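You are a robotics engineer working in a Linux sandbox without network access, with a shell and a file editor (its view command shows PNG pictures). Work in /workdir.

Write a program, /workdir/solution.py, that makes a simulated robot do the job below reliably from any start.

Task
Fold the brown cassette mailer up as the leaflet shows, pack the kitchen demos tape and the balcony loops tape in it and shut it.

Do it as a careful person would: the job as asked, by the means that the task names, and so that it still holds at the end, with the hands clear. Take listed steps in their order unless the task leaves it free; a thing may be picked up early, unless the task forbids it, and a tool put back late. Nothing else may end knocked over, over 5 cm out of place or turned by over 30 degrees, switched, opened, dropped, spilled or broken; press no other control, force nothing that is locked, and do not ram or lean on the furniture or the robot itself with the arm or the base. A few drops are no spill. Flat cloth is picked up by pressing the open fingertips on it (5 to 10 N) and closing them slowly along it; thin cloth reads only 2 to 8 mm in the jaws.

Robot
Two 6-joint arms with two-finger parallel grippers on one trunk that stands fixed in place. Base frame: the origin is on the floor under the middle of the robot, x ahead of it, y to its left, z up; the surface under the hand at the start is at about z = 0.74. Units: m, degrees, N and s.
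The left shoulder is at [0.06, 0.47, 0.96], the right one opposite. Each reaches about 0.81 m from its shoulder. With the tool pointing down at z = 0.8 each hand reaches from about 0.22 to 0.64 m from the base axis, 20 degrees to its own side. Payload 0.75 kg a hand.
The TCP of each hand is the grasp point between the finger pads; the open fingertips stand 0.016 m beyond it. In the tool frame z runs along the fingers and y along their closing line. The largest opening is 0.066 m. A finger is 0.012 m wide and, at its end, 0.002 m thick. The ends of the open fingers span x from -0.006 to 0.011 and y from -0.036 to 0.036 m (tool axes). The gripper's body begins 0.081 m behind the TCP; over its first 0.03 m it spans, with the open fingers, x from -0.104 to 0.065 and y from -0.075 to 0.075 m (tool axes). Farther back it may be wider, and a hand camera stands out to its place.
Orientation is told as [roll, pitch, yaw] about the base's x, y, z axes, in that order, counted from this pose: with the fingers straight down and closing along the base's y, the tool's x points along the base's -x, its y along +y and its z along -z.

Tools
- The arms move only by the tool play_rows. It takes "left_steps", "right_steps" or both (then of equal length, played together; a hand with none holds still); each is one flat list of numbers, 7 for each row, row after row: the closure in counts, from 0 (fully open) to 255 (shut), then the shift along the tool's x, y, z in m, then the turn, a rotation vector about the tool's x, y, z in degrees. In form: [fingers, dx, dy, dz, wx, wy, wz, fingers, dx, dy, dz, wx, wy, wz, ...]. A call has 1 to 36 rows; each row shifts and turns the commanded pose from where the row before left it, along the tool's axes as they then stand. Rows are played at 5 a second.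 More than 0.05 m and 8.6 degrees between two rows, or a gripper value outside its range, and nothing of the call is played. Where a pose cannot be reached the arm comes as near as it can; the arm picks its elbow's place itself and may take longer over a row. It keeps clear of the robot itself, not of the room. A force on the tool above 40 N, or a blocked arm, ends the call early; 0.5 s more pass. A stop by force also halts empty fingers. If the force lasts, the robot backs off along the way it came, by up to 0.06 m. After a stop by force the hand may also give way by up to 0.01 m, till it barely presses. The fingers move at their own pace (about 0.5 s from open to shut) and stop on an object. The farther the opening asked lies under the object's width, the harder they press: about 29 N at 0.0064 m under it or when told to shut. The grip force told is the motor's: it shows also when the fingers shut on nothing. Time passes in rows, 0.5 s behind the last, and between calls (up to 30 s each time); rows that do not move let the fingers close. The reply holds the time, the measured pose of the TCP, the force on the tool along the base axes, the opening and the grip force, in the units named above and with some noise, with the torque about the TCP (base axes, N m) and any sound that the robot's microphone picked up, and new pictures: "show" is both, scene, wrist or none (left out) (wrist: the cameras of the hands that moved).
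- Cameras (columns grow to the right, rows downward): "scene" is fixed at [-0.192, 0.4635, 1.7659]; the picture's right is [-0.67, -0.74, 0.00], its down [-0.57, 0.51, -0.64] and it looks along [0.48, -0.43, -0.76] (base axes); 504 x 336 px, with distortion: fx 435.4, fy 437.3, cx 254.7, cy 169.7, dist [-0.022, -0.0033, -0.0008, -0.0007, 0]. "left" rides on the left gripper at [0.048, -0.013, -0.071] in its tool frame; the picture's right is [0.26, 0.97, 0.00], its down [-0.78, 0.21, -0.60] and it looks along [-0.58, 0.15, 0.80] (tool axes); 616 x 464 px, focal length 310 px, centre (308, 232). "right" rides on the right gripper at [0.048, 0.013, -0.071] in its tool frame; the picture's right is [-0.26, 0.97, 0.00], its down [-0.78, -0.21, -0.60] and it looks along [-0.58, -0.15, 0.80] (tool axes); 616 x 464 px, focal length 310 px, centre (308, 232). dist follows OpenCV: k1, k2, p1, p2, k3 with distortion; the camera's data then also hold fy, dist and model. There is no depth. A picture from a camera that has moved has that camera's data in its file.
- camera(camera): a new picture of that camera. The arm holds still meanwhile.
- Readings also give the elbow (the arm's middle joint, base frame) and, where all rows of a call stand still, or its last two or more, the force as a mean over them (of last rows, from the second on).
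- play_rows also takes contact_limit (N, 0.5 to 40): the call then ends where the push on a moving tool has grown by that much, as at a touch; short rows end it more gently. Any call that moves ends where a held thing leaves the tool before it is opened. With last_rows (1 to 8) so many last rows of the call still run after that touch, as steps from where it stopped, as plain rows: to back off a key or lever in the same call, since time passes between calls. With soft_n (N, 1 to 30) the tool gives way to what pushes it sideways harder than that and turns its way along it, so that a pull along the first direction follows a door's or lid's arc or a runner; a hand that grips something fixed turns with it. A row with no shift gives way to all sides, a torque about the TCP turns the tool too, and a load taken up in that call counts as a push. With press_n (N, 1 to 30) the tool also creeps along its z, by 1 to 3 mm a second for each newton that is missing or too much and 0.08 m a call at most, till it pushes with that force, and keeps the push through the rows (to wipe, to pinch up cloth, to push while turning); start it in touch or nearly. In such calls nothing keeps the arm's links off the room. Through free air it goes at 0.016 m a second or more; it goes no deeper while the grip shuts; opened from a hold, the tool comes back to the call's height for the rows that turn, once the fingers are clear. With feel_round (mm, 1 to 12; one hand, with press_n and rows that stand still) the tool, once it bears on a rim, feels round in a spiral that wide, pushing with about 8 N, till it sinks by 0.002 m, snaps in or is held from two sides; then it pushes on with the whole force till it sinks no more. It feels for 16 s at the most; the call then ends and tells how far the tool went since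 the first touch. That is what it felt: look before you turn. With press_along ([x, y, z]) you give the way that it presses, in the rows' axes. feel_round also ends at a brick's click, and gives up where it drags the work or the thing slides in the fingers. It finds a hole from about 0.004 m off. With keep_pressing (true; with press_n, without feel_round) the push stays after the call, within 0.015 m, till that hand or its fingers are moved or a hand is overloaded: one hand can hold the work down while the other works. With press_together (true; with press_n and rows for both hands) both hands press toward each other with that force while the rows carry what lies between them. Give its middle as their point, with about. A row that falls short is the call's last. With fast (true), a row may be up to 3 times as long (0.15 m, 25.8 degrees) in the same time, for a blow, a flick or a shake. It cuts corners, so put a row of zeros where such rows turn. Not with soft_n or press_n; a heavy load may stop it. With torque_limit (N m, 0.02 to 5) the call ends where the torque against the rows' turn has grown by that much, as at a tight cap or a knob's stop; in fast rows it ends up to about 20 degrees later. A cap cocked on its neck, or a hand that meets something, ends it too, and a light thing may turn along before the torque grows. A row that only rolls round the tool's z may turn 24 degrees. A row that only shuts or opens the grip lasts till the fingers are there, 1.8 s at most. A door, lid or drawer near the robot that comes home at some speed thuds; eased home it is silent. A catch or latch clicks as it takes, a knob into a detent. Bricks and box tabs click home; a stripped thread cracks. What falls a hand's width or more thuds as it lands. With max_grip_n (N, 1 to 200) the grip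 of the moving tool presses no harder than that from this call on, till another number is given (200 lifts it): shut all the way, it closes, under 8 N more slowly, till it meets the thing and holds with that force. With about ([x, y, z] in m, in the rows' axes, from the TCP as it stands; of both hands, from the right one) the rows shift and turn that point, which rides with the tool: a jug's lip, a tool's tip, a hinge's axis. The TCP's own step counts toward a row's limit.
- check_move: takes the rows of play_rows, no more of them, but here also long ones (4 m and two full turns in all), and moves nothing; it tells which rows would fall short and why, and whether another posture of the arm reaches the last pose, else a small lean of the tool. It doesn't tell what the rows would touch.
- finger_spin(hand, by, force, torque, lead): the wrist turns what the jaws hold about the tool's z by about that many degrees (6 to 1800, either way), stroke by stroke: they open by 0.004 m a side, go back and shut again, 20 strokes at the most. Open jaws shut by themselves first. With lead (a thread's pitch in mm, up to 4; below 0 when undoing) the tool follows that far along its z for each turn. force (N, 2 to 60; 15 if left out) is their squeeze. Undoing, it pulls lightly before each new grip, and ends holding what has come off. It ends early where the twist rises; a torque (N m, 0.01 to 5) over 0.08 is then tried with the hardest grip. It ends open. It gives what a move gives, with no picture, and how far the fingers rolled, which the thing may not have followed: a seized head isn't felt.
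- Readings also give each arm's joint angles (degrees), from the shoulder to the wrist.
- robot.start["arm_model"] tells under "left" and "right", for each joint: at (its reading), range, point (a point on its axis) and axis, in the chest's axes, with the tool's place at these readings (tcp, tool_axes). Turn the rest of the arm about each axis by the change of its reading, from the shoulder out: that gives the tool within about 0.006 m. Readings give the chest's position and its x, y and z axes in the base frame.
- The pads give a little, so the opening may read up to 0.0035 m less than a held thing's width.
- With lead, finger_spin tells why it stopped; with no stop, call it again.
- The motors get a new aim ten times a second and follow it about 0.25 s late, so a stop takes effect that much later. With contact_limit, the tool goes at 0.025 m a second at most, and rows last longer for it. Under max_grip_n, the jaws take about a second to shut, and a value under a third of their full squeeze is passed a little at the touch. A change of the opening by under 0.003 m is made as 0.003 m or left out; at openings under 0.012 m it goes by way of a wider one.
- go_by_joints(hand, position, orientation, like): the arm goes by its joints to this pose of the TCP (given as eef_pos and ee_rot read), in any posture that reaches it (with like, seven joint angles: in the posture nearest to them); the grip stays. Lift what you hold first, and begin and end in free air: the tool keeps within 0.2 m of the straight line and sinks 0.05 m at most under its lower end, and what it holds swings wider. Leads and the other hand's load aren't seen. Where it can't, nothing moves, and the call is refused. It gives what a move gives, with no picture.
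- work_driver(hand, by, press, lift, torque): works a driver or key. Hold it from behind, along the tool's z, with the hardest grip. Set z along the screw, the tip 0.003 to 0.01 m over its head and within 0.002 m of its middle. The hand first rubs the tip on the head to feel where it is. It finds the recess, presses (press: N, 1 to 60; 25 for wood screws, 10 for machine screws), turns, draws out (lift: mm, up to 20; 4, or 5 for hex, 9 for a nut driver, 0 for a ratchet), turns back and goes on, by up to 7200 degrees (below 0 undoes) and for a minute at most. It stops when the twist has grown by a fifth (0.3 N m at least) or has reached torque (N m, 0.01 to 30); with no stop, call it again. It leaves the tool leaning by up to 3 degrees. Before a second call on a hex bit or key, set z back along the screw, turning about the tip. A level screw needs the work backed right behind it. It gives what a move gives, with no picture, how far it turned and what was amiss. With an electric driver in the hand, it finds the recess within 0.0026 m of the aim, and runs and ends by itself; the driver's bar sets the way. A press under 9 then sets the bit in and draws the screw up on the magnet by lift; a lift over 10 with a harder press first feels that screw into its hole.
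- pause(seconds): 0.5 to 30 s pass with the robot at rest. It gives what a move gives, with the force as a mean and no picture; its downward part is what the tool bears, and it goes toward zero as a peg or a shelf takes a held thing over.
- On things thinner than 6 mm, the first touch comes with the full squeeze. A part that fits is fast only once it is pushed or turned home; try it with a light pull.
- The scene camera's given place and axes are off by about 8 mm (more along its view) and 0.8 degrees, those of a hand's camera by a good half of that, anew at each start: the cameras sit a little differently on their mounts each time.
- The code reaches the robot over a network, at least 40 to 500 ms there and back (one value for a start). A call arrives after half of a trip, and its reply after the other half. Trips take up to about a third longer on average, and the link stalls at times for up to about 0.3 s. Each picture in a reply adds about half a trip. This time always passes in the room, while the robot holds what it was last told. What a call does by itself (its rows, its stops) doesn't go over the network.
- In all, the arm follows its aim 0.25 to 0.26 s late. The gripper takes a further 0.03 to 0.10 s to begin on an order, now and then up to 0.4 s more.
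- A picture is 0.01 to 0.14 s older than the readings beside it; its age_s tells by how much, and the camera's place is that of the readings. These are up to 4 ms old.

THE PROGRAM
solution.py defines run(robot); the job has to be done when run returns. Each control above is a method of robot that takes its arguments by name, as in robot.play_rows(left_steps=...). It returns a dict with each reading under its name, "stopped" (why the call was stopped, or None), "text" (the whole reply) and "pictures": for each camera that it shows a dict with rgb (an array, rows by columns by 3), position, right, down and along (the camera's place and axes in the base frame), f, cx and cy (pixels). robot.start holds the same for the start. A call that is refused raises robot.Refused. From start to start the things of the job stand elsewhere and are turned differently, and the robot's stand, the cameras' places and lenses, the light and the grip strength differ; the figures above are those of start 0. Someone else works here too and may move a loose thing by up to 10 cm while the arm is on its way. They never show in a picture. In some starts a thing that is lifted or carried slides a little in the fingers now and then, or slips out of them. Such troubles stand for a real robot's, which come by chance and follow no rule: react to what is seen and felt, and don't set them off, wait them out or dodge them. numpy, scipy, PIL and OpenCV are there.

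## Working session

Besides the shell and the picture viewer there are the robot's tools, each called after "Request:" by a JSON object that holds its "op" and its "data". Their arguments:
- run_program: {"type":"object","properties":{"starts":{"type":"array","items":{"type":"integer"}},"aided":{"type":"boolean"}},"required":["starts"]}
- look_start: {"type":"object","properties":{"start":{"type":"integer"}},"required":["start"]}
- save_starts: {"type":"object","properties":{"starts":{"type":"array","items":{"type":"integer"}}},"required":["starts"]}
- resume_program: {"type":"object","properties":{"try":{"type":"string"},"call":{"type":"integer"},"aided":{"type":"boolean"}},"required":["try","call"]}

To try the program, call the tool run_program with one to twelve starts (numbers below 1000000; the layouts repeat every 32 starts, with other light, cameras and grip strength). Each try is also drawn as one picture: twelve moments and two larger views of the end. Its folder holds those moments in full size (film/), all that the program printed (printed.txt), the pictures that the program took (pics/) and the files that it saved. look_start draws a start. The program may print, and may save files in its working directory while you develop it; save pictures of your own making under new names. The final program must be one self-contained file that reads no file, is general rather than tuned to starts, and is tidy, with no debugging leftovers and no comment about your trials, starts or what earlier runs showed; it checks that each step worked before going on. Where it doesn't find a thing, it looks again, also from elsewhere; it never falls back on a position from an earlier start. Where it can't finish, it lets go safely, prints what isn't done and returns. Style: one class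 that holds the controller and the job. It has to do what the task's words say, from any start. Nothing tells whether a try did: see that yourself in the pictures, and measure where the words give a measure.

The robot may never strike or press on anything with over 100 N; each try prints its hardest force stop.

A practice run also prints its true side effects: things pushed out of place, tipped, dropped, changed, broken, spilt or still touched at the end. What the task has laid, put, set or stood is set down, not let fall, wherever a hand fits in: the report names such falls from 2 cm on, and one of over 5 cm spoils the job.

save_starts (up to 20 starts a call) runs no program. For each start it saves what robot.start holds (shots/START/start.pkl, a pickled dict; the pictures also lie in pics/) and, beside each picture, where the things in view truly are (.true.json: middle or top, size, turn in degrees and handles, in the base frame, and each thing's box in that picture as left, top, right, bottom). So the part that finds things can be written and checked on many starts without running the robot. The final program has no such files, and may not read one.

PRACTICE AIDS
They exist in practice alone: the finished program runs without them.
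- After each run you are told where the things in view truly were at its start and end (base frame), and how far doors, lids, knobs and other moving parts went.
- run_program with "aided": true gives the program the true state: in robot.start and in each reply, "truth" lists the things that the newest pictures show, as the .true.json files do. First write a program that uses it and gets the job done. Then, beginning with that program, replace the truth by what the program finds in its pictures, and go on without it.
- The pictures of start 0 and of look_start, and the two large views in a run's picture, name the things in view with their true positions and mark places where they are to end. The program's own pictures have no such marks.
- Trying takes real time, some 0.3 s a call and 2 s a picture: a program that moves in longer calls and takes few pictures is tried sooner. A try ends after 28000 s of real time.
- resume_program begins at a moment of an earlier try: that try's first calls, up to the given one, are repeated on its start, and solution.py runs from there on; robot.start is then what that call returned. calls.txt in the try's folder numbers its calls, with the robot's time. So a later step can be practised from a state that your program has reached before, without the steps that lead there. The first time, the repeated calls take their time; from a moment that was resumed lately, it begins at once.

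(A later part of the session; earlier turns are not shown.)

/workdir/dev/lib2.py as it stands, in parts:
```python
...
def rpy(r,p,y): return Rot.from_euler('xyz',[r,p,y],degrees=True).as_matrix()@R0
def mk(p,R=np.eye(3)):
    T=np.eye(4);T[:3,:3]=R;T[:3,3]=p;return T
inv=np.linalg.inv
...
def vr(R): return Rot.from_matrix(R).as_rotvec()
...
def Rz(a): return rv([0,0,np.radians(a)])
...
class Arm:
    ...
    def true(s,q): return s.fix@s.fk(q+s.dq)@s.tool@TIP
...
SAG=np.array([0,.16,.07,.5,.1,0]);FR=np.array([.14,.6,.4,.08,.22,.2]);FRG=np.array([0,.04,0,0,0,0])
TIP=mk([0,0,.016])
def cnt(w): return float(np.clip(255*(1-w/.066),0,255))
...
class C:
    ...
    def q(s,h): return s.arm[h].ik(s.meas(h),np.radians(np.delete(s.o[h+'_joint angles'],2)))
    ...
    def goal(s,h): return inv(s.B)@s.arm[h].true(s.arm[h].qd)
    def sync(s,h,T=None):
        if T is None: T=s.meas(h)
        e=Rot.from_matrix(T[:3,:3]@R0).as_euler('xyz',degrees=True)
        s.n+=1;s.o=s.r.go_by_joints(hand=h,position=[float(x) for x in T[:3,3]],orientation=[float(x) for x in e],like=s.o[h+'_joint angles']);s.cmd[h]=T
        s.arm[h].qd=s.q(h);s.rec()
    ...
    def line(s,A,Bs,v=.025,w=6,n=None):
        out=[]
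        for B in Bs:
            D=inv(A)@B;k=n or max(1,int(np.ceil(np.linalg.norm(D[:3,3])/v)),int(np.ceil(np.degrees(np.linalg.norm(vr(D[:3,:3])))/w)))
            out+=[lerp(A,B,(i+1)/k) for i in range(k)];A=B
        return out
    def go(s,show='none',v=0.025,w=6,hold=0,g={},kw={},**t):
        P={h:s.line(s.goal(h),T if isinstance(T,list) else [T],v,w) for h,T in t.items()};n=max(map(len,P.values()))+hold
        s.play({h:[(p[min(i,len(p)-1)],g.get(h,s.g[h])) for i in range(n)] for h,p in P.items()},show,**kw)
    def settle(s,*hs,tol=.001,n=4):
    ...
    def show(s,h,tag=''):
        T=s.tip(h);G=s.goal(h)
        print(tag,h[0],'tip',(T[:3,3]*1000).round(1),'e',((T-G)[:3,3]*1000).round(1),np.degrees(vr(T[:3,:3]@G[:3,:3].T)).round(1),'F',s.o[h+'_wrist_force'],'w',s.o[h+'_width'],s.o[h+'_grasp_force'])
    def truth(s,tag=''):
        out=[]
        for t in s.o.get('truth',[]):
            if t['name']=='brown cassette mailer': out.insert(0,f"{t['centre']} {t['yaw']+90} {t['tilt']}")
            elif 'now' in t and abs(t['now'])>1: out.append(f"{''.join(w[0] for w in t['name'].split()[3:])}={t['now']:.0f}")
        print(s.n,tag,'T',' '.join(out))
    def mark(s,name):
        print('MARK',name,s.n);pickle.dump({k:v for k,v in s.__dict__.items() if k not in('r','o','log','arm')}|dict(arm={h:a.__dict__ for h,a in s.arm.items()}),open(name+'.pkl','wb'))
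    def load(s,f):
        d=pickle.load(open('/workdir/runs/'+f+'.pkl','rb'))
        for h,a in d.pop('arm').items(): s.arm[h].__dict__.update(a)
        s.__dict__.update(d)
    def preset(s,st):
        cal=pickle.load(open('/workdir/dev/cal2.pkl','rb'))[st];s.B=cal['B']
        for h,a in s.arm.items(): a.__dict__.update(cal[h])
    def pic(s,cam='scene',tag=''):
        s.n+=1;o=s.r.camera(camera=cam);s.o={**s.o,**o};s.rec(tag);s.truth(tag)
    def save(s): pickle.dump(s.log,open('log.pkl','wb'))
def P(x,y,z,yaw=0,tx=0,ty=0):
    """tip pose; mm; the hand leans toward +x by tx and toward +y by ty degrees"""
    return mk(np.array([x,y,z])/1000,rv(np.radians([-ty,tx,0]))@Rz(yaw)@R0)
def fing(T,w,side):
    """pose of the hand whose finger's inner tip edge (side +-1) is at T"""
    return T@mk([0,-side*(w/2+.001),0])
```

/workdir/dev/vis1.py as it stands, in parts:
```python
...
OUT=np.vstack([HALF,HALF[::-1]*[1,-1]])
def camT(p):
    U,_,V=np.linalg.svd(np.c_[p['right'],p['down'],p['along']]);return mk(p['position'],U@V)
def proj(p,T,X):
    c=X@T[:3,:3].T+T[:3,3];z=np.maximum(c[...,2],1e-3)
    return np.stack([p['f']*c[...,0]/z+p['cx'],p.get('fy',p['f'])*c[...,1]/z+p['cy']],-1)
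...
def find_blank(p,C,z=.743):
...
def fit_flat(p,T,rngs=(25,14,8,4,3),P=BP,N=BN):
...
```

Request:
{"op": "run_program", "data": {"starts": [2]}}

```text
start 2: the program ran to its end; ended at 27 s after 17 calls; force stops 0; side effects: none; picture: runs/012_start2/film.png
truly, at the start (base frame, m): brown cassette mailer middle [0.336, 0.035, 0.741], turned -94.0 degrees; kitchen demos tape middle [0.395, -0.265, 0.784], turned -97.0 degrees; brown cassette mailer inside top [0.34, 0.035, 0.743], turned -94.0 degrees; balcony loops tape middle [0.386, -0.344, 0.784], turned -97.0 degrees; tape stand middle [0.39, -0.304, 0.753], turned -97.0 degrees; brown cassette mailer front wall middle [0.255, 0.041, 0.741], turned to 0.0 degrees (shut 90.0, open 0.0); brown cassette mailer right inner wall middle [0.324, -0.141, 0.741], turned to 0.0 degrees (shut 90.0, open 0.0); brown cassette mailer right front ear middle [0.249, -0.062, 0.741], turned to -0.0 degrees (shut 90.0, open 0.0); brown cassette mailer right wall top middle [0.326, -0.109, 0.741], turned to 0.0 degrees (shut 90.0, open 0.0); brown cassette mailer right outer wall middle [0.328, -0.077, 0.741], turned to -0.0 degrees (shut 90.0, open 0.0); brown cassette mailer back wall middle [0.417, 0.03, 0.741], turned to -0.0 degrees (shut 90.0, open 0.0); brown cassette mailer left front ear middle [0.263, 0.144, 0.741], turned to -0.0 degrees (shut 90.0, open 0.0); brown cassette mailer right back ear middle [0.409, -0.073, 0.741], turned to 0.0 degrees (shut 90.0, open 0.0); brown cassette mailer left outer wall middle [0.344, 0.148, 0.741], turned to -0.0 degrees (shut 90.0, open 0.0); brown cassette mailer left wall top middle [0.346, 0.18, 0.741], turned to 0.0 degrees (shut 90.0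, open 0.0); brown cassette mailer left back ear middle [0.423, 0.133, 0.741], turned to 0.0 degrees (shut 90.0, open 0.0)
truly, at the end (base frame, m): brown cassette mailer middle [0.336, 0.035, 0.741], turned -94.0 degrees; kitchen demos tape middle [0.395, -0.265, 0.784], turned -97.0 degrees; brown cassette mailer inside top [0.34, 0.035, 0.743], turned -94.0 degrees; brown cassette mailer left outer wall middle [0.344, 0.148, 0.741], turned to -0.0 degrees (shut 90.0, open 0.0); brown cassette mailer left back ear middle [0.423, 0.133, 0.741], turned to 0.0 degrees (shut 90.0, open 0.0); brown cassette mailer left wall top middle [0.346, 0.18, 0.741], turned to 0.0 degrees (shut 90.0, open 0.0); brown cassette mailer back wall middle [0.417, 0.03, 0.741], turned to -0.0 degrees (shut 90.0, open 0.0); brown cassette mailer left inner wall middle [0.348, 0.212, 0.741], turned to 0.0 degrees (shut 90.0, open 0.0); brown cassette mailer left front ear middle [0.263, 0.144, 0.741], turned to -0.0 degrees (shut 90.0, open 0.0); brown cassette mailer front wall middle [0.255, 0.041, 0.741], turned to 0.0 degrees (shut 90.0, open 0.0); brown cassette mailer left lid wing middle [0.504, 0.117, 0.741], turned to 0.0 degrees (shut 90.0, open 0.0); brown cassette mailer right inner wall middle [0.324, -0.141, 0.741], turned to 0.0 degrees (shut 90.0, open 0.0); brown cassette mailer right wall top middle [0.326, -0.109, 0.741], turned to 0.0 degrees (shut 90.0, open 0.0); brown cassette mailer lid middle [0.497, 0.024, 0.741], turned to -0.0 degrees (shut 90.0, open 0.0); brown cassette mailer right outer wall middle [0.328, -0.077, 0.741], turned to -0.0 degrees (shut 90.0, open 0.0); brown cassette mailer right back ear middle [0.409, -0.073, 0.741], turned to 0.0 degrees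 (shut 90.0, open 0.0)
truly, parts that move: brown cassette mailer front wall turns from 90 (shut) to 0 (open) degrees: 0 at the start, 0 to 0 on the way, 0 at the end; brown cassette mailer right inner wall turns from 90 (shut) to 0 (open) degrees: 0 at the start, 0 to 0 on the way, 0 at the end; brown cassette mailer right front ear turns from 90 (shut) to 0 (open) degrees: -0 at the start, -0 to -0 on the way, -0 at the end; brown cassette mailer right wall top turns from 90 (shut) to 0 (open) degrees: 0 at the start, 0 to 0 on the way, 0 at the end; brown cassette mailer right outer wall turns from 90 (shut) to 0 (open) degrees: -0 at the start, -0 to -0 on the way, -0 at the end; brown cassette mailer back wall turns from 90 (shut) to 0 (open) degrees: -0 at the start, -0 to -0 on the way, -0 at the end; brown cassette mailer left front ear turns from 90 (shut) to 0 (open) degrees: -0 at the start, -0 to -0 on the way, -0 at the end; brown cassette mailer right back ear turns from 90 (shut) to 0 (open) degrees: 0 at the start, 0 to 0 on the way, 0 at the end
5  T 
7  T 
9  T 
11  T 
13  T 
15  T 
17  T
```

```bash
cd /workdir; cat > dev/t15.py <<'E'
exec(open('dev/lib2.py').read());exec(open('dev/vis1.py').read())
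from PIL import Image,ImageDraw
L=[l for l in pickle.load(open('runs/012_start2/log.pkl','rb')) if 'T' in l];cal=pickle.load(open('dev/cal2.pkl','rb'))[2]
out=[]
for l in [L[i] for i in(0,1,2,4,6)]:
    p=l['o']['pictures']['right'];T=l['T'];Cc=T['right']@inv(TIP)@inv(cal['right']['CT']);H=T['left']
    # rectify onto the plane through the hand's axis that faces the camera
    z=H[:3,2];n=Cc[:3,3]-H[:3,3];n-=z*(n@z);n/=np.linalg.norm(n);u=np.cross(z,n)
    ax=max([H[:3,0],-H[:3,0],H[:3,1],-H[:3,1]],key=lambda a:a@u) if l is not L[1] else u
    us=np.arange(-.125,.125,.0007);ss=np.arange(.29,-.01,-.0007)
    X=H[:3,3]+us[None,:,None]*ax-ss[:,None,None]*z
    uv=proj(p,inv(Cc),X).astype(np.float32)-.5
    im=cv2.remap(p['rgb'],uv[...,0],uv[...,1],cv2.INTER_CUBIC);im=(255*(im/255)**.55).astype(np.uint8)
    im=Image.fromarray(im);d=ImageDraw.Draw(im)
    for s in range(0,290,50):
        y=(.29-s/1000)/.0007;d.text((0,y-10),str(s),fill=(255,0,0))
        for x in range(-100,101,25): xx=(x/1000+.125)/.0007;d.line([xx-2,y,xx+2,y],fill=(255,0,0));d.line([xx,y-2,xx,y+2],fill=(255,0,0))
    d.text((30,0),'right='+str((H[:3,:3].T@ax).round(1))+' d=%.0f'%(1000*(Cc[:3,3]-H[:3,3])@n),fill=(255,255,0));out.append(np.array(im))
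Image.fromarray(np.hstack(out)).save('m.png')
E
python3 dev/t15.py
```

```text
(no output)
```

View /workdir/m.png

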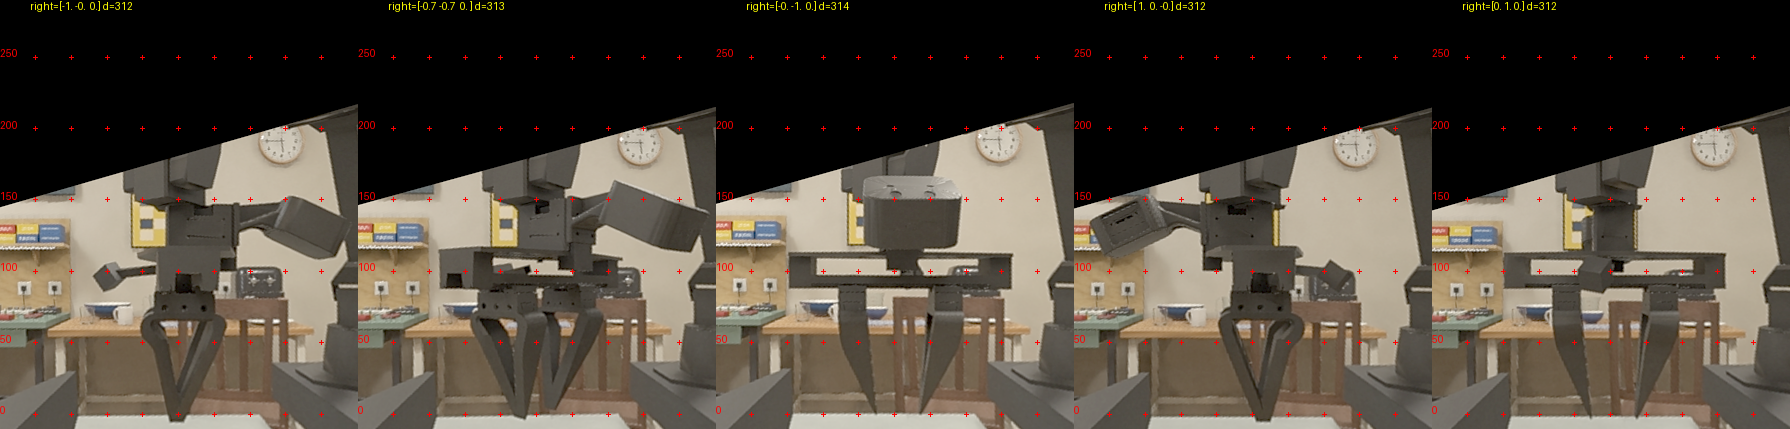

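```bash
cd /workdir; cat > dev/t16.py <<'E'
import json,glob,numpy as np,pickle
out={}
names=set()
for i in range(32):
    D={}
    for f in glob.glob(f'shots/{i}/pics/*.true.json'):
        j=json.load(open(f))
        for t in (j if isinstance(j,list) else j.get('things',j.get('truth',[]))): D[t['name']]=t
    names|=set(D)
    g=lambda n:(' '.join('%5.0f'%(1000*v) for v in D[n]['centre'][:2])+' %4.0f'%(D[n]['yaw']+90)) if n in D else '       -        '
    pl=[t['centre'] for n,t in D.items() if 'plug' in n]
    print('%2d'%i,g('brown cassette mailer'),'|',g('tape stand'),'|',g('kitchen demos tape'),'|',g('balcony loops tape'),'|',[n for n in D if 'mailer' not in n and 'tape' not in n and 'plug' not in n])
    out[i]=D
pickle.dump(out,open('dev/layouts.pkl','wb'))
print([n for n in names if 'mailer' not in n])
E
python3 dev/t16.py
```

```text
 0   331    41  -12 |        -         |   412  -227   34 |   457  -294   34 | []
 1   353    96   10 |        -         |   461  -164   -6 |   453  -243   -6 | []
 2   336    35   -4 |   390  -304   -7 |   395  -265   -7 |   386  -344   -7 | []
 3   355    17   16 |   393  -258   16 |   382  -219   16 |   405  -296   16 | []
 4   324   133   -4 |   414  -205   -4 |   417  -165   -4 |   412  -245   -4 | []
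 5   268   118   28 |   389  -157   -7 |   394  -117   -7 |   384  -197   -7 | []
 6   353    12  -10 |        -         |   482  -215   -7 |   473  -295   -7 | []
 7   391    49   22 |   399  -266   -3 |   401  -226   -3 |   397  -306   -3 | []
 8   314    55   -1 |   437  -270  -16 |   448  -232  -16 |   426  -309  -16 | []
 9   395   118   11 |   448  -212    8 |   442  -173    8 |   453  -252    8 | []
10   319    40   27 |   374  -267   -4 |   377  -227   -4 |   372  -307   -4 | []
11   369   190   34 |   348  -159   10 |   341  -120   10 |   355  -198   10 | []
12   298   127   19 |   384  -156   -4 |   387  -116   -4 |   381  -196   -4 | []
13   303   150   -4 |   416  -164   15 |   406  -125   15 |   426  -202   15 | []
14   309    98  -24 |   382  -153   -7 |   387  -113   -7 |   377  -193   -7 | []
15   301    57    1 |        -         |   389  -227   -3 |   384  -307   -3 | []
16   265   158  -24 |   388   -90    9 |   382   -51    9 |   395  -130    9 | []
17   285   139   20 |   379  -150   17 |   367  -111   17 |   391  -188   17 | []
18   341   133    3 |   374  -217   15 |   363  -178   15 |   384  -255   15 | []
19   328    70  -23 |   436  -213    3 |   434  -173    3 |   438  -253    3 | []
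20   360   -19   -3 |   446  -305    7 |   441  -266    7 |   450  -345    7 | []
21   314   203   20 |   347  -106   -3 |   350   -66   -3 |   345  -146   -3 | []
22   375   140    6 |        -         |   489  -126    1 |   490  -206    1 | []
23   376    86  -29 |   331  -179   23 |   315  -143   23 |   347  -216   23 | []
24   323   172  -11 |   385  -148   16 |   374  -110   16 |   397  -187   16 | []
25   301   194  -16 |        -         |   441   -92   -5 |   434  -172   -5 | []
26   286    84  -29 |        -         |   370  -179   15 |   391  -257   15 | []
27   317    61  -11 |   382  -176  -20 |   396  -138  -20 |   368  -213  -20 | []
28   335   140   10 |        -         |   397  -182  -16 |   374  -259  -16 | []
29   353   184  -32 |        -         |   359  -129   -7 |   349  -208   -7 | []
30   362    94  -22 |   410  -263   13 |   400  -224   13 |   419  -302   13 | []
31   279   142  -10 |   357  -207   -2 |   359  -167   -2 |   356  -247   -2 | []
['green synth plug', 'tape stand', 'kitchen demos tape', 'balcony loops tape', 'blue synth plug', 'white synth plug']
```

```bash
cd /workdir; cat > dev/t17.py <<'E'
exec(open('dev/lib2.py').read());exec(open('dev/vis1.py').read())
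from PIL import Image,ImageDraw
import sys
L=pickle.load(open('dev/layouts.pkl','rb'));ims=[]
res=.0042
for i in range(32):
    s=pickle.load(open(f'shots/{i}/start.pkl','rb'));p=s['pictures']['scene']
    xs=np.arange(.85,.1,-res);ys=np.arange(.65,-.25,-res);X=np.stack([*np.meshgrid(xs,ys,indexing='ij'),np.full((len(xs),len(ys)),.742)],-1)
    uv=proj(p,inv(camT(p)),X).astype(np.float32)-.5
    im=Image.fromarray(cv2.remap(p['rgb'],uv[...,0],uv[...,1],cv2.INTER_LINEAR));d=ImageDraw.Draw(im)
    yc=max(.08,L[i]['kitchen demos tape']['centre'][1]+.241)
    d.line([((.65-yc-y)/res,(.85-.37-x)/res) for x,y in OUT],fill=(255,0,0));d.text((2,2),str(i),fill=(255,255,0));ims.append(np.array(im))
Image.fromarray(np.vstack([np.hstack(ims[k:k+8]) for k in range(0,32,8)])).save('m.png')
E
python3 dev/t17.py
```

```text
(no output)
```

View /workdir/m.png

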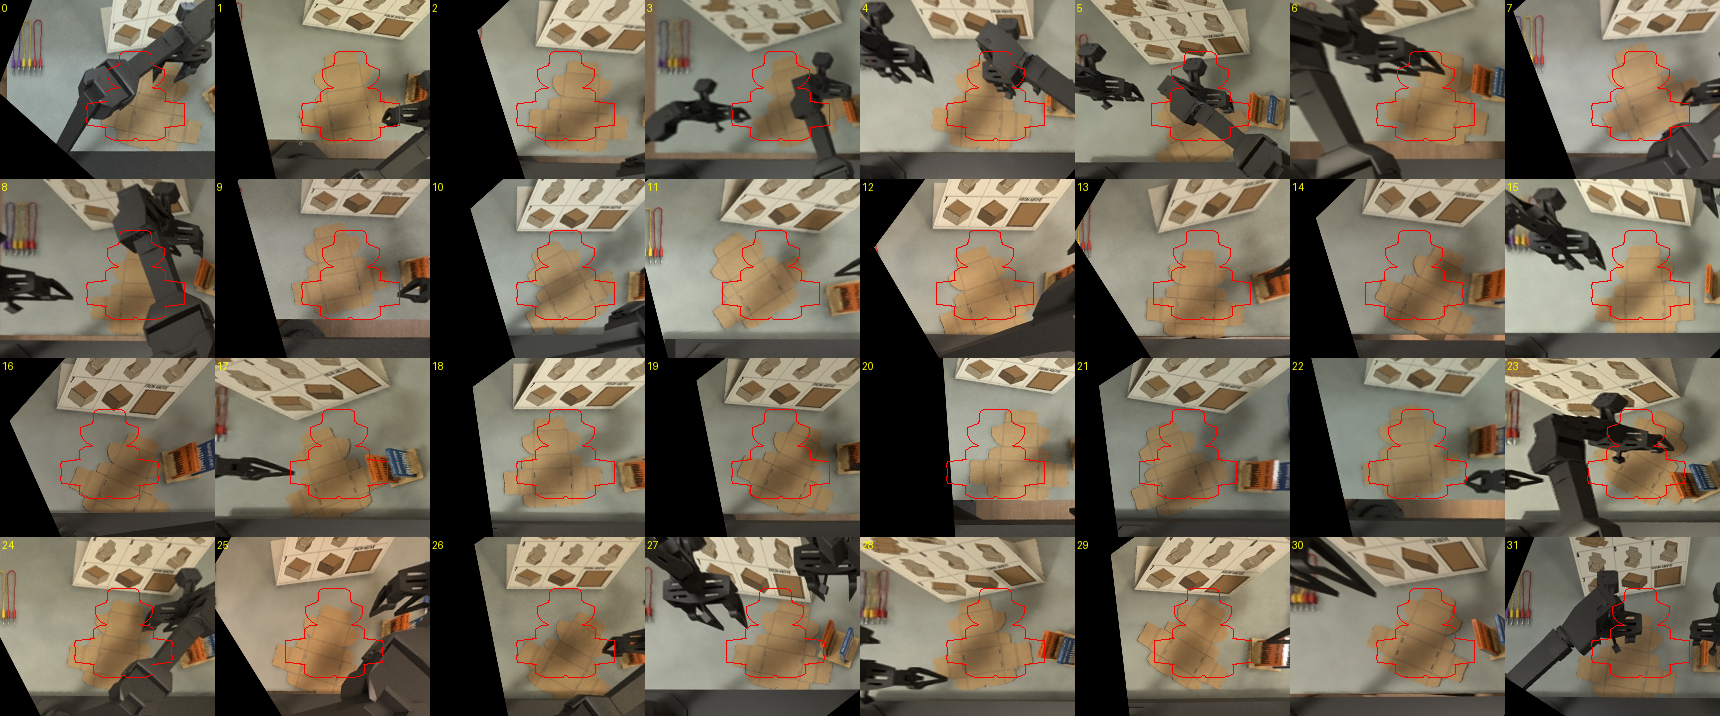

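```bash
cd /workdir; sed -i 's/^TIP=mk(\[0,0,.016\])/TIP=mk([.0036,0,.016])/' dev/lib2.py
cat >> dev/lib2.py <<'E'
def low(T,w,z):
    """shift T up or down so that the lowest fingertip corner is at z mm"""
    m=T[2,3]-abs(T[2,0])*.00485-abs(T[2,1])*(w/2+.001)
    return mk([0,0,z/1000-m])@T
def up(T,d): return mk([0,0,d/1000])@T
def sind(a): return np.sin(np.radians(a))
def cosd(a): return np.cos(np.radians(a))
E
cat > dev/e6.py <<'E'
def run(robot):
    c=C(robot);c.preset(2)
    try:
        c.sync('right',mk([.3,-.3,1.0],rpy(0,0,0)));c.sync('left')
        D=lambda z:P(115,100,z,-90)
        c.go(left=D(40),g=dict(left=cnt(.06)));c.go(left=D(8),hold=1);c.settle('left');c.go(left=D(0),v=.003,hold=2);c.show('left');c.pic()
        B0=c.B
        for x,y,yaw in((.336,.12,-4),(.32,.19,20),(.32,.19,0)):
            c.go(left=inv(B0)@mk([x,y,.74],Rz(yaw))@D(0),v=.01,w=2,hold=2);c.show('left');c.pic()
        c.go(left=up(c.goal('left'),60),v=.01,hold=1);c.pic()
        c.mark('a')
    finally: c.save()
E
cat dev/lib2.py dev/vis1.py dev/e6.py > solution.py
```

```text
(no output)
```

Request:
{"op": "run_program", "data": {"starts": [2], "aided": true}}

```text
start 2: the program ran to its end; ended at 25 s after 16 calls; force stops 0; side effects: none; picture: runs/013_start2/film.png
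truly, at the start (base frame, m): brown cassette mailer middle [0.336, 0.035, 0.741], turned -94.0 degrees; kitchen demos tape middle [0.395, -0.265, 0.784], turned -97.0 degrees; brown cassette mailer inside top [0.34, 0.035, 0.743], turned -94.0 degrees; balcony loops tape middle [0.386, -0.344, 0.784], turned -97.0 degrees; tape stand middle [0.39, -0.304, 0.753], turned -97.0 degrees; brown cassette mailer front wall middle [0.255, 0.041, 0.741], turned to 0.0 degrees (shut 90.0, open 0.0); brown cassette mailer right inner wall middle [0.324, -0.141, 0.741], turned to 0.0 degrees (shut 90.0, open 0.0); brown cassette mailer right front ear middle [0.249, -0.062, 0.741], turned to -0.0 degrees (shut 90.0, open 0.0); brown cassette mailer right wall top middle [0.326, -0.109, 0.741], turned to 0.0 degrees (shut 90.0, open 0.0); brown cassette mailer right outer wall middle [0.328, -0.077, 0.741], turned to -0.0 degrees (shut 90.0, open 0.0); brown cassette mailer back wall middle [0.417, 0.03, 0.741], turned to -0.0 degrees (shut 90.0, open 0.0); brown cassette mailer left front ear middle [0.263, 0.144, 0.741], turned to -0.0 degrees (shut 90.0, open 0.0); brown cassette mailer right back ear middle [0.409, -0.073, 0.741], turned to 0.0 degrees (shut 90.0, open 0.0); brown cassette mailer left outer wall middle [0.344, 0.148, 0.741], turned to -0.0 degrees (shut 90.0, open 0.0); brown cassette mailer left wall top middle [0.346, 0.18, 0.741], turned to 0.0 degrees (shut 90.0, open 0.0); brown cassette mailer left back ear middle [0.423, 0.133, 0.741], turned to 0.0 degrees (shut 90.0, open 0.0)
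truly, at the end (base frame, m): brown cassette mailer middle [0.34, 0.101, 0.742], turned -84.0 degrees; kitchen demos tape middle [0.395, -0.265, 0.784], turned -97.0 degrees; brown cassette mailer inside top [0.344, 0.102, 0.743], turned -84.0 degrees; balcony loops tape middle [0.386, -0.344, 0.784], turned -97.0 degrees; brown cassette mailer left back ear middle [0.408, 0.212, 0.742], turned to 0.0 degrees (shut 90.0, open 0.0); brown cassette mailer left lid wing middle [0.49, 0.211, 0.742], turned to 0.0 degrees (shut 90.0, open 0.0); brown cassette mailer left inner wall middle [0.32, 0.277, 0.742], turned to -0.0 degrees (shut 90.0, open 0.0); brown cassette mailer left wall top middle [0.324, 0.245, 0.742], turned to -0.0 degrees (shut 90.0, open 0.0); brown cassette mailer left outer wall middle [0.327, 0.213, 0.742], turned to 0.0 degrees (shut 90.0, open 0.0); brown cassette mailer back wall middle [0.421, 0.11, 0.741], turned to 0.0 degrees (shut 90.0, open 0.0); brown cassette mailer lid middle [0.5, 0.119, 0.742], turned to 0.0 degrees (shut 90.0, open 0.0); brown cassette mailer left front ear middle [0.249, 0.195, 0.742], turned to 0.0 degrees (shut 90.0, open 0.0); brown cassette mailer tuck flap middle [0.576, 0.127, 0.742], turned to -0.0 degrees (shut 90.0, open 0.0); tape stand middle [0.39, -0.304, 0.753], turned -97.0 degrees; brown cassette mailer front wall middle [0.259, 0.092, 0.742], turned to -0.0 degrees (shut 90.0, open 0.0); brown cassette mailer right lid wing middle [0.511, 0.026, 0.742], turned to 0.0 degrees (shut 90.0, open 0.0)
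truly, parts that move: brown cassette mailer front wall turns from 90 (shut) to 0 (open) degrees: 0 at the start, 0 to 0 on the way, -0 at the end; brown cassette mailer right inner wall turns from 90 (shut) to 0 (open) degrees: 0 at the start, 0 to 0 on the way, 0 at the end; brown cassette mailer right front ear turns from 90 (shut) to 0 (open) degrees: -0 at the start, -0 to -0 on the way, -0 at the end; brown cassette mailer right wall top turns from 90 (shut) to 0 (open) degrees: 0 at the start, 0 to 0 on the way, 0 at the end; brown cassette mailer right outer wall turns from 90 (shut) to 0 (open) degrees: -0 at the start, -0 to -0 on the way, -0 at the end; brown cassette mailer back wall turns from 90 (shut) to 0 (open) degrees: -0 at the start, -0 to -0 on the way, 0 at the end; brown cassette mailer left front ear turns from 90 (shut) to 0 (open) degrees: -0 at the start, -0 to -0 on the way, 0 at the end; brown cassette mailer right back ear turns from 90 (shut) to 0 (open) degrees: 0 at the start, 0 to 0 on the way, 0 at the end
 l tip [115.7  98.1   2.3] e [ 0.7 -1.9  2.3] [-0.1  0.  -0.2] F [-3.0, 3.2, 5.2] w 0.0603 0.5
8  T [0.336, 0.035, 0.742] -4.0 0
 l tip [109.  180.    2.4] e [-0.1 -4.8  2.4] [-0.4 -0.3  0.3] F [5.9, -5.1, 1.4] w 0.0601 0.2
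10  T [0.344, 0.085, 0.742] 0.0 0
 l tip [ 37.2 290.9  -0.5] e [-0.4 -0.7 -0.5] [-0.2  0.1  0.1] F [4.3, -2.5, -2.4] w 0.0601 0.1
12  T [0.34, 0.101, 0.742] 6.0 0
 l tip [ 80.1 260.7  -0.6] e [-0.8 -0.6 -0.6] [-0.   0.2 -0.1] F [-4.1, 2.0, 2.0] w 0.0601 0.1
14  T [0.34, 0.101, 0.742] 6.0 0
16  T [0.34, 0.101, 0.742] 6.0 0
MARK a 16
```

```bash
cd /workdir; cat > dev/e6.py <<'E'
def run(robot):
    c=C(robot);c.preset(2)
    try:
        c.sync('right',mk([.3,-.3,1.0],rpy(0,0,0)));c.sync('left')
        D=lambda z:P(70,20,z,0,0,10) if 0 else P(70,40,z,0)
        c.go(left=D(40),g=dict(left=cnt(.06)));c.go(left=D(8),hold=1);c.settle('left');c.go(left=D(-3),v=.003,hold=2);c.show('left');c.pic()
        B0=c.B
        for x,y,yaw in((.336,.075,-4),(.336,.115,-4),(.336,.115,11),(.32,.19,0)):
            c.go(left=inv(B0)@mk([x,y,.74],Rz(yaw))@D(-3),v=.005,w=2,hold=2);c.show('left');c.pic()
        c.go(left=up(c.goal('left'),60),v=.01,hold=1);c.pic()
        c.mark('a')
    finally: c.save()
E
cat dev/lib2.py dev/vis1.py dev/e6.py > solution.py
```

```text
(no output)
```

Request:
{"op": "run_program", "data": {"starts": [2], "aided": true}}

```text
start 2: the program ran to its end; ended at 29 s after 20 calls; force stops 0; side effects: none; picture: runs/014_start2/film.png
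truly, at the start (base frame, m): brown cassette mailer middle [0.336, 0.035, 0.741], turned -94.0 degrees; kitchen demos tape middle [0.395, -0.265, 0.784], turned -97.0 degrees; brown cassette mailer inside top [0.34, 0.035, 0.743], turned -94.0 degrees; balcony loops tape middle [0.386, -0.344, 0.784], turned -97.0 degrees; tape stand middle [0.39, -0.304, 0.753], turned -97.0 degrees; brown cassette mailer front wall middle [0.255, 0.041, 0.741], turned to 0.0 degrees (shut 90.0, open 0.0); brown cassette mailer right inner wall middle [0.324, -0.141, 0.741], turned to 0.0 degrees (shut 90.0, open 0.0); brown cassette mailer right front ear middle [0.249, -0.062, 0.741], turned to -0.0 degrees (shut 90.0, open 0.0); brown cassette mailer right wall top middle [0.326, -0.109, 0.741], turned to 0.0 degrees (shut 90.0, open 0.0); brown cassette mailer right outer wall middle [0.328, -0.077, 0.741], turned to -0.0 degrees (shut 90.0, open 0.0); brown cassette mailer back wall middle [0.417, 0.03, 0.741], turned to -0.0 degrees (shut 90.0, open 0.0); brown cassette mailer left front ear middle [0.263, 0.144, 0.741], turned to -0.0 degrees (shut 90.0, open 0.0); brown cassette mailer right back ear middle [0.409, -0.073, 0.741], turned to 0.0 degrees (shut 90.0, open 0.0); brown cassette mailer left outer wall middle [0.344, 0.148, 0.741], turned to -0.0 degrees (shut 90.0, open 0.0); brown cassette mailer left wall top middle [0.346, 0.18, 0.741], turned to 0.0 degrees (shut 90.0, open 0.0); brown cassette mailer left back ear middle [0.423, 0.133, 0.741], turned to 0.0 degrees (shut 90.0, open 0.0)
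truly, at the end (base frame, m): brown cassette mailer middle [0.324, 0.17, 0.742], turned -90.0 degrees; kitchen demos tape middle [0.395, -0.265, 0.784], turned -97.0 degrees; brown cassette mailer inside top [0.328, 0.17, 0.743], turned -90.0 degrees; balcony loops tape middle [0.386, -0.344, 0.784], turned -97.0 degrees; brown cassette mailer left back ear middle [0.404, 0.272, 0.742], turned to -0.0 degrees (shut 90.0, open 0.0); brown cassette mailer back wall middle [0.406, 0.17, 0.742], turned to 0.0 degrees (shut 90.0, open 0.0); brown cassette mailer left outer wall middle [0.324, 0.282, 0.742], turned to 0.0 degrees (shut 90.0, open 0.0); brown cassette mailer left lid wing middle [0.486, 0.262, 0.742], turned to 0.0 degrees (shut 90.0, open 0.0); brown cassette mailer left wall top middle [0.325, 0.315, 0.742], turned to -0.0 degrees (shut 90.0, open 0.0); brown cassette mailer lid middle [0.485, 0.169, 0.742], turned to -0.0 degrees (shut 90.0, open 0.0); brown cassette mailer left inner wall middle [0.325, 0.346, 0.742], turned to -0.0 degrees (shut 90.0, open 0.0); brown cassette mailer left front ear middle [0.244, 0.273, 0.742], turned to 0.0 degrees (shut 90.0, open 0.0); brown cassette mailer front wall middle [0.243, 0.17, 0.742], turned to 0.0 degrees (shut 90.0, open 0.0); brown cassette mailer right back ear middle [0.404, 0.067, 0.742], turned to 0.0 degrees (shut 90.0, open 0.0); brown cassette mailer tuck flap middle [0.562, 0.169, 0.742], turned to -0.0 degrees (shut 90.0, open 0.0); brown cassette mailer right lid wing middle [0.485, 0.076, 0.742], turned to 0.0 degrees (shut 90.0, open 0.0)
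truly, parts that move: brown cassette mailer front wall turns from 90 (shut) to 0 (open) degrees: 0 at the start, 0 to 0 on the way, 0 at the end; brown cassette mailer right inner wall turns from 90 (shut) to 0 (open) degrees: 0 at the start, 0 to 0 on the way, 0 at the end; brown cassette mailer right front ear turns from 90 (shut) to 0 (open) degrees: -0 at the start, -0 to -0 on the way, -0 at the end; brown cassette mailer right wall top turns from 90 (shut) to 0 (open) degrees: 0 at the start, 0 to 0 on the way, 0 at the end; brown cassette mailer right outer wall turns from 90 (shut) to 0 (open) degrees: -0 at the start, -0 to -0 on the way, -0 at the end; brown cassette mailer back wall turns from 90 (shut) to 0 (open) degrees: -0 at the start, -0 to -0 on the way, 0 at the end; brown cassette mailer left front ear turns from 90 (shut) to 0 (open) degrees: -0 at the start, -0 to -0 on the way, 0 at the end; brown cassette mailer right back ear turns from 90 (shut) to 0 (open) degrees: 0 at the start, 0 to 0 on the way, 0 at the end
 l tip [70.4 40.   2.3] e [0.4 0.  5.3] [-0.2 -0.1 -0. ] F [-3.1, 4.8, 10.3] w 0.0603 0.7
10  T [0.336, 0.035, 0.741] -4.0 0
 l tip [67.4 75.1  2.5] e [ 0.2 -4.8  5.5] [-0.6 -0.5 -0.5] F [4.1, -7.7, 2.1] w 0.0598 0.1
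12  T [0.337, 0.065, 0.742] -3.0 0
 l tip [ 65.3 114.9   2.7] e [ 0.9 -4.9  5.7] [-0.8 -0.8 -0.4] F [4.8, -6.0, 1.7] w 0.0598 0.0
14  T [0.339, 0.099, 0.742] -3.0 0
 l tip [ 55.  133.    3.1] e [ 3.3 -3.5  6.1] [-1.  -1.  -0.4] F [3.9, -3.7, 1.0] w 0.0598 0.0
16  T [0.332, 0.108, 0.742] 4.0 0
 l tip [ 42.2 192.3   3. ] e [ 1.9 -6.   6. ] [-0.9 -1.1 -0.1] F [3.3, -5.6, 3.6] w 0.0595 0.1
18  T [0.324, 0.169, 0.742] 0.0 0
20  T [0.324, 0.17, 0.742] 0.0 0
MARK a 20
```

```bash
cd /workdir; cat > dev/e7.py <<'E'
def look(c,h):
    a=c.arm[h];p=c.o['pictures'][h];Cc=a.true(c.q(h))@inv(TIP)@inv(a.CT)
    sc,B=find_blank(p,Cc);T,I,n,e=fit_flat(p,inv(Cc)@B);B=Cc@T;print('look',h,n,e,B[:3,3]*1000,np.degrees(vr(B[:3,:3])))
    return mk([*B[:2,3],.74],Rz(np.degrees(vr(B[:3,:3])[2])))
def run(robot):
    c=C(robot);c.load('014_start2/a')
    try:
        c.go(left=P(60,150,90,-90,0,-10),g=dict(left=0),hold=2,show='wrist');c.B=look(c,'left')
        H=lambda z:low(P(25,-30,z,80,-5,-35),0,z)
        w=.03
        def L(th,r,lean,y=91,ty=15,z=None):
            T=P(52.5+r*cosd(th),y,1.5+r*sind(th),90,lean,ty);T=fing(T,w,np.sign(T[0,1]))
            return T if z is None else low(T,w,z)
        c.go(right=H(60),left=L(0,61,12,z=60),g=dict(right=255,left=cnt(w)))
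        c.go(right=H(8),left=L(0,60,12,z=6),hold=1);c.settle('left','right')
        c.go(right=H(-2),left=L(0,60,12,z=-1),v=.003,hold=2,show='both');c.show('left');c.show('right');c.truth()
        c.go(left=L(0,50,12,z=-1),v=.003,hold=2,show='both');c.show('left');c.show('right');c.truth()
        c.go(left=[L(t,50,12-.6*t) for t in range(3,25,3)],hold=2,show='both');c.show('left');c.show('right');c.truth()
        c.go(left=[L(t,50,12-.6*t) for t in range(27,52,3)],hold=2,show='both');c.show('left');c.show('right');c.truth()
        c.mark('a')
    finally: c.save()
E
cat dev/lib2.py dev/vis1.py dev/e7.py > solution.py
```

```text
(no output)
```

Request:
{"op": "resume_program", "data": {"try": "014_start2", "call": 20, "aided": true}}

```text
start 2: the program crashed; ended at 34 s after 1 calls; force stops 0; side effects: none; picture: runs/015_start2/film.png
truly, at the start (base frame, m): brown cassette mailer middle [0.336, 0.035, 0.741], turned -94.0 degrees; kitchen demos tape middle [0.395, -0.265, 0.784], turned -97.0 degrees; brown cassette mailer inside top [0.34, 0.035, 0.743], turned -94.0 degrees; balcony loops tape middle [0.386, -0.344, 0.784], turned -97.0 degrees; tape stand middle [0.39, -0.304, 0.753], turned -97.0 degrees; brown cassette mailer front wall middle [0.255, 0.041, 0.741], turned to 0.0 degrees (shut 90.0, open 0.0); brown cassette mailer right inner wall middle [0.324, -0.141, 0.741], turned to 0.0 degrees (shut 90.0, open 0.0); brown cassette mailer right front ear middle [0.249, -0.062, 0.741], turned to -0.0 degrees (shut 90.0, open 0.0); brown cassette mailer right wall top middle [0.326, -0.109, 0.741], turned to 0.0 degrees (shut 90.0, open 0.0); brown cassette mailer right outer wall middle [0.328, -0.077, 0.741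], turned to -0.0 degrees (shut 90.0, open 0.0); brown cassette mailer back wall middle [0.417, 0.03, 0.741], turned to -0.0 degrees (shut 90.0, open 0.0); brown cassette mailer left front ear middle [0.263, 0.144, 0.741], turned to -0.0 degrees (shut 90.0, open 0.0); brown cassette mailer right back ear middle [0.409, -0.073, 0.741], turned to 0.0 degrees (shut 90.0, open 0.0); brown cassette mailer left outer wall middle [0.344, 0.148, 0.741], turned to -0.0 degrees (shut 90.0, open 0.0); brown cassette mailer left wall top middle [0.346, 0.18, 0.741], turned to 0.0 degrees (shut 90.0, open 0.0); brown cassette mailer left back ear middle [0.423, 0.133, 0.741], turned to 0.0 degrees (shut 90.0, open 0.0)
truly, at the end (base frame, m): brown cassette mailer middle [0.324, 0.17, 0.742], turned -90.0 degrees; kitchen demos tape middle [0.395, -0.265, 0.784], turned -97.0 degrees; brown cassette mailer inside top [0.328, 0.17, 0.743], turned -90.0 degrees; balcony loops tape middle [0.386, -0.344, 0.784], turned -97.0 degrees; brown cassette mailer back wall middle [0.406, 0.17, 0.742], turned to 0.0 degrees (shut 90.0, open 0.0); brown cassette mailer lid middle [0.485, 0.169, 0.742], turned to -0.0 degrees (shut 90.0, open 0.0); brown cassette mailer left back ear middle [0.404, 0.272, 0.742], turned to -0.0 degrees (shut 90.0, open 0.0); brown cassette mailer right back ear middle [0.404, 0.067, 0.742], turned to 0.0 degrees (shut 90.0, open 0.0); brown cassette mailer left lid wing middle [0.486, 0.262, 0.742], turned to 0.0 degrees (shut 90.0, open 0.0); brown cassette mailer right lid wing middle [0.485, 0.076, 0.742], turned to 0.0 degrees (shut 90.0, open 0.0); brown cassette mailer left outer wall middle [0.324, 0.282, 0.742], turned to 0.0 degrees (shut 90.0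, open 0.0); brown cassette mailer right outer wall middle [0.323, 0.057, 0.742], turned to -0.0 degrees (shut 90.0, open 0.0); brown cassette mailer tuck flap middle [0.562, 0.169, 0.742], turned to -0.0 degrees (shut 90.0, open 0.0); brown cassette mailer left wall top middle [0.325, 0.315, 0.742], turned to -0.0 degrees (shut 90.0, open 0.0); brown cassette mailer front wall middle [0.243, 0.17, 0.742], turned to 0.0 degrees (shut 90.0, open 0.0); brown cassette mailer right wall top middle [0.323, 0.025, 0.742], turned to 0.0 degrees (shut 90.0, open 0.0)
truly, parts that move: brown cassette mailer front wall turns from 90 (shut) to 0 (open) degrees: 0 at the start, 0 to 0 on the way, 0 at the end; brown cassette mailer right inner wall turns from 90 (shut) to 0 (open) degrees: 0 at the start, 0 to 0 on the way, 0 at the end; brown cassette mailer right front ear turns from 90 (shut) to 0 (open) degrees: -0 at the start, -0 to -0 on the way, -0 at the end; brown cassette mailer right wall top turns from 90 (shut) to 0 (open) degrees: 0 at the start, 0 to 0 on the way, 0 at the end; brown cassette mailer right outer wall turns from 90 (shut) to 0 (open) degrees: -0 at the start, -0 to -0 on the way, -0 at the end; brown cassette mailer back wall turns from 90 (shut) to 0 (open) degrees: -0 at the start, -0 to -0 on the way, 0 at the end; brown cassette mailer left front ear turns from 90 (shut) to 0 (open) degrees: -0 at the start, -0 to -0 on the way, 0 at the end; brown cassette mailer right back ear turns from 90 (shut) to 0 (open) degrees: 0 at the start, 0 to 0 on the way, 0 at the end
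look left 110 0.1844208313938498 [323.72 166.95 741.57] [0.65 0.38 0.07]
Traceback (most recent call last):
  File "solution.py", line 224, in run
    c.go(right=H(60),left=L(0,61,12,z=60),g=dict(right=255,left=cnt(w)))
    ~~~~^^^^^^^^^^^^^^^^^^^^^^^^^^^^^^^^^^^^^^^^^^^^^^^^^^^^^^^^^^^^^^^^
  File "solution.py", line 109, in go
    s.play({h:[(p[min(i,len(p)-1)],g.get(h,s.g[h])) for i in range(n)] for h,p in P.items()},show,**kw)
    ~~~~~~^^^^^^^^^^^^^^^^^^^^^^^^^^^^^^^^^^^^^^^^^^^^^^^^^^^^^^^^^^^^^^^^^^^^^^^^^^^^^^^^^^^^^^^^^^^^^
  File "solution.py", line 90, in play
    if a.margin(q)<0: raise RuntimeError(f'{h} cannot reach {N[:3,3]} {q}')
                      ^^^^^^^^^^^^^^^^^^^^^^^^^^^^^^^^^^^^^^^^^^^^^^^^^^^^^
RuntimeError: left cannot reach [0.09 0.06 0.07] [ 0.54  0.36  1.92  0.19  0.69 -3.13]
```

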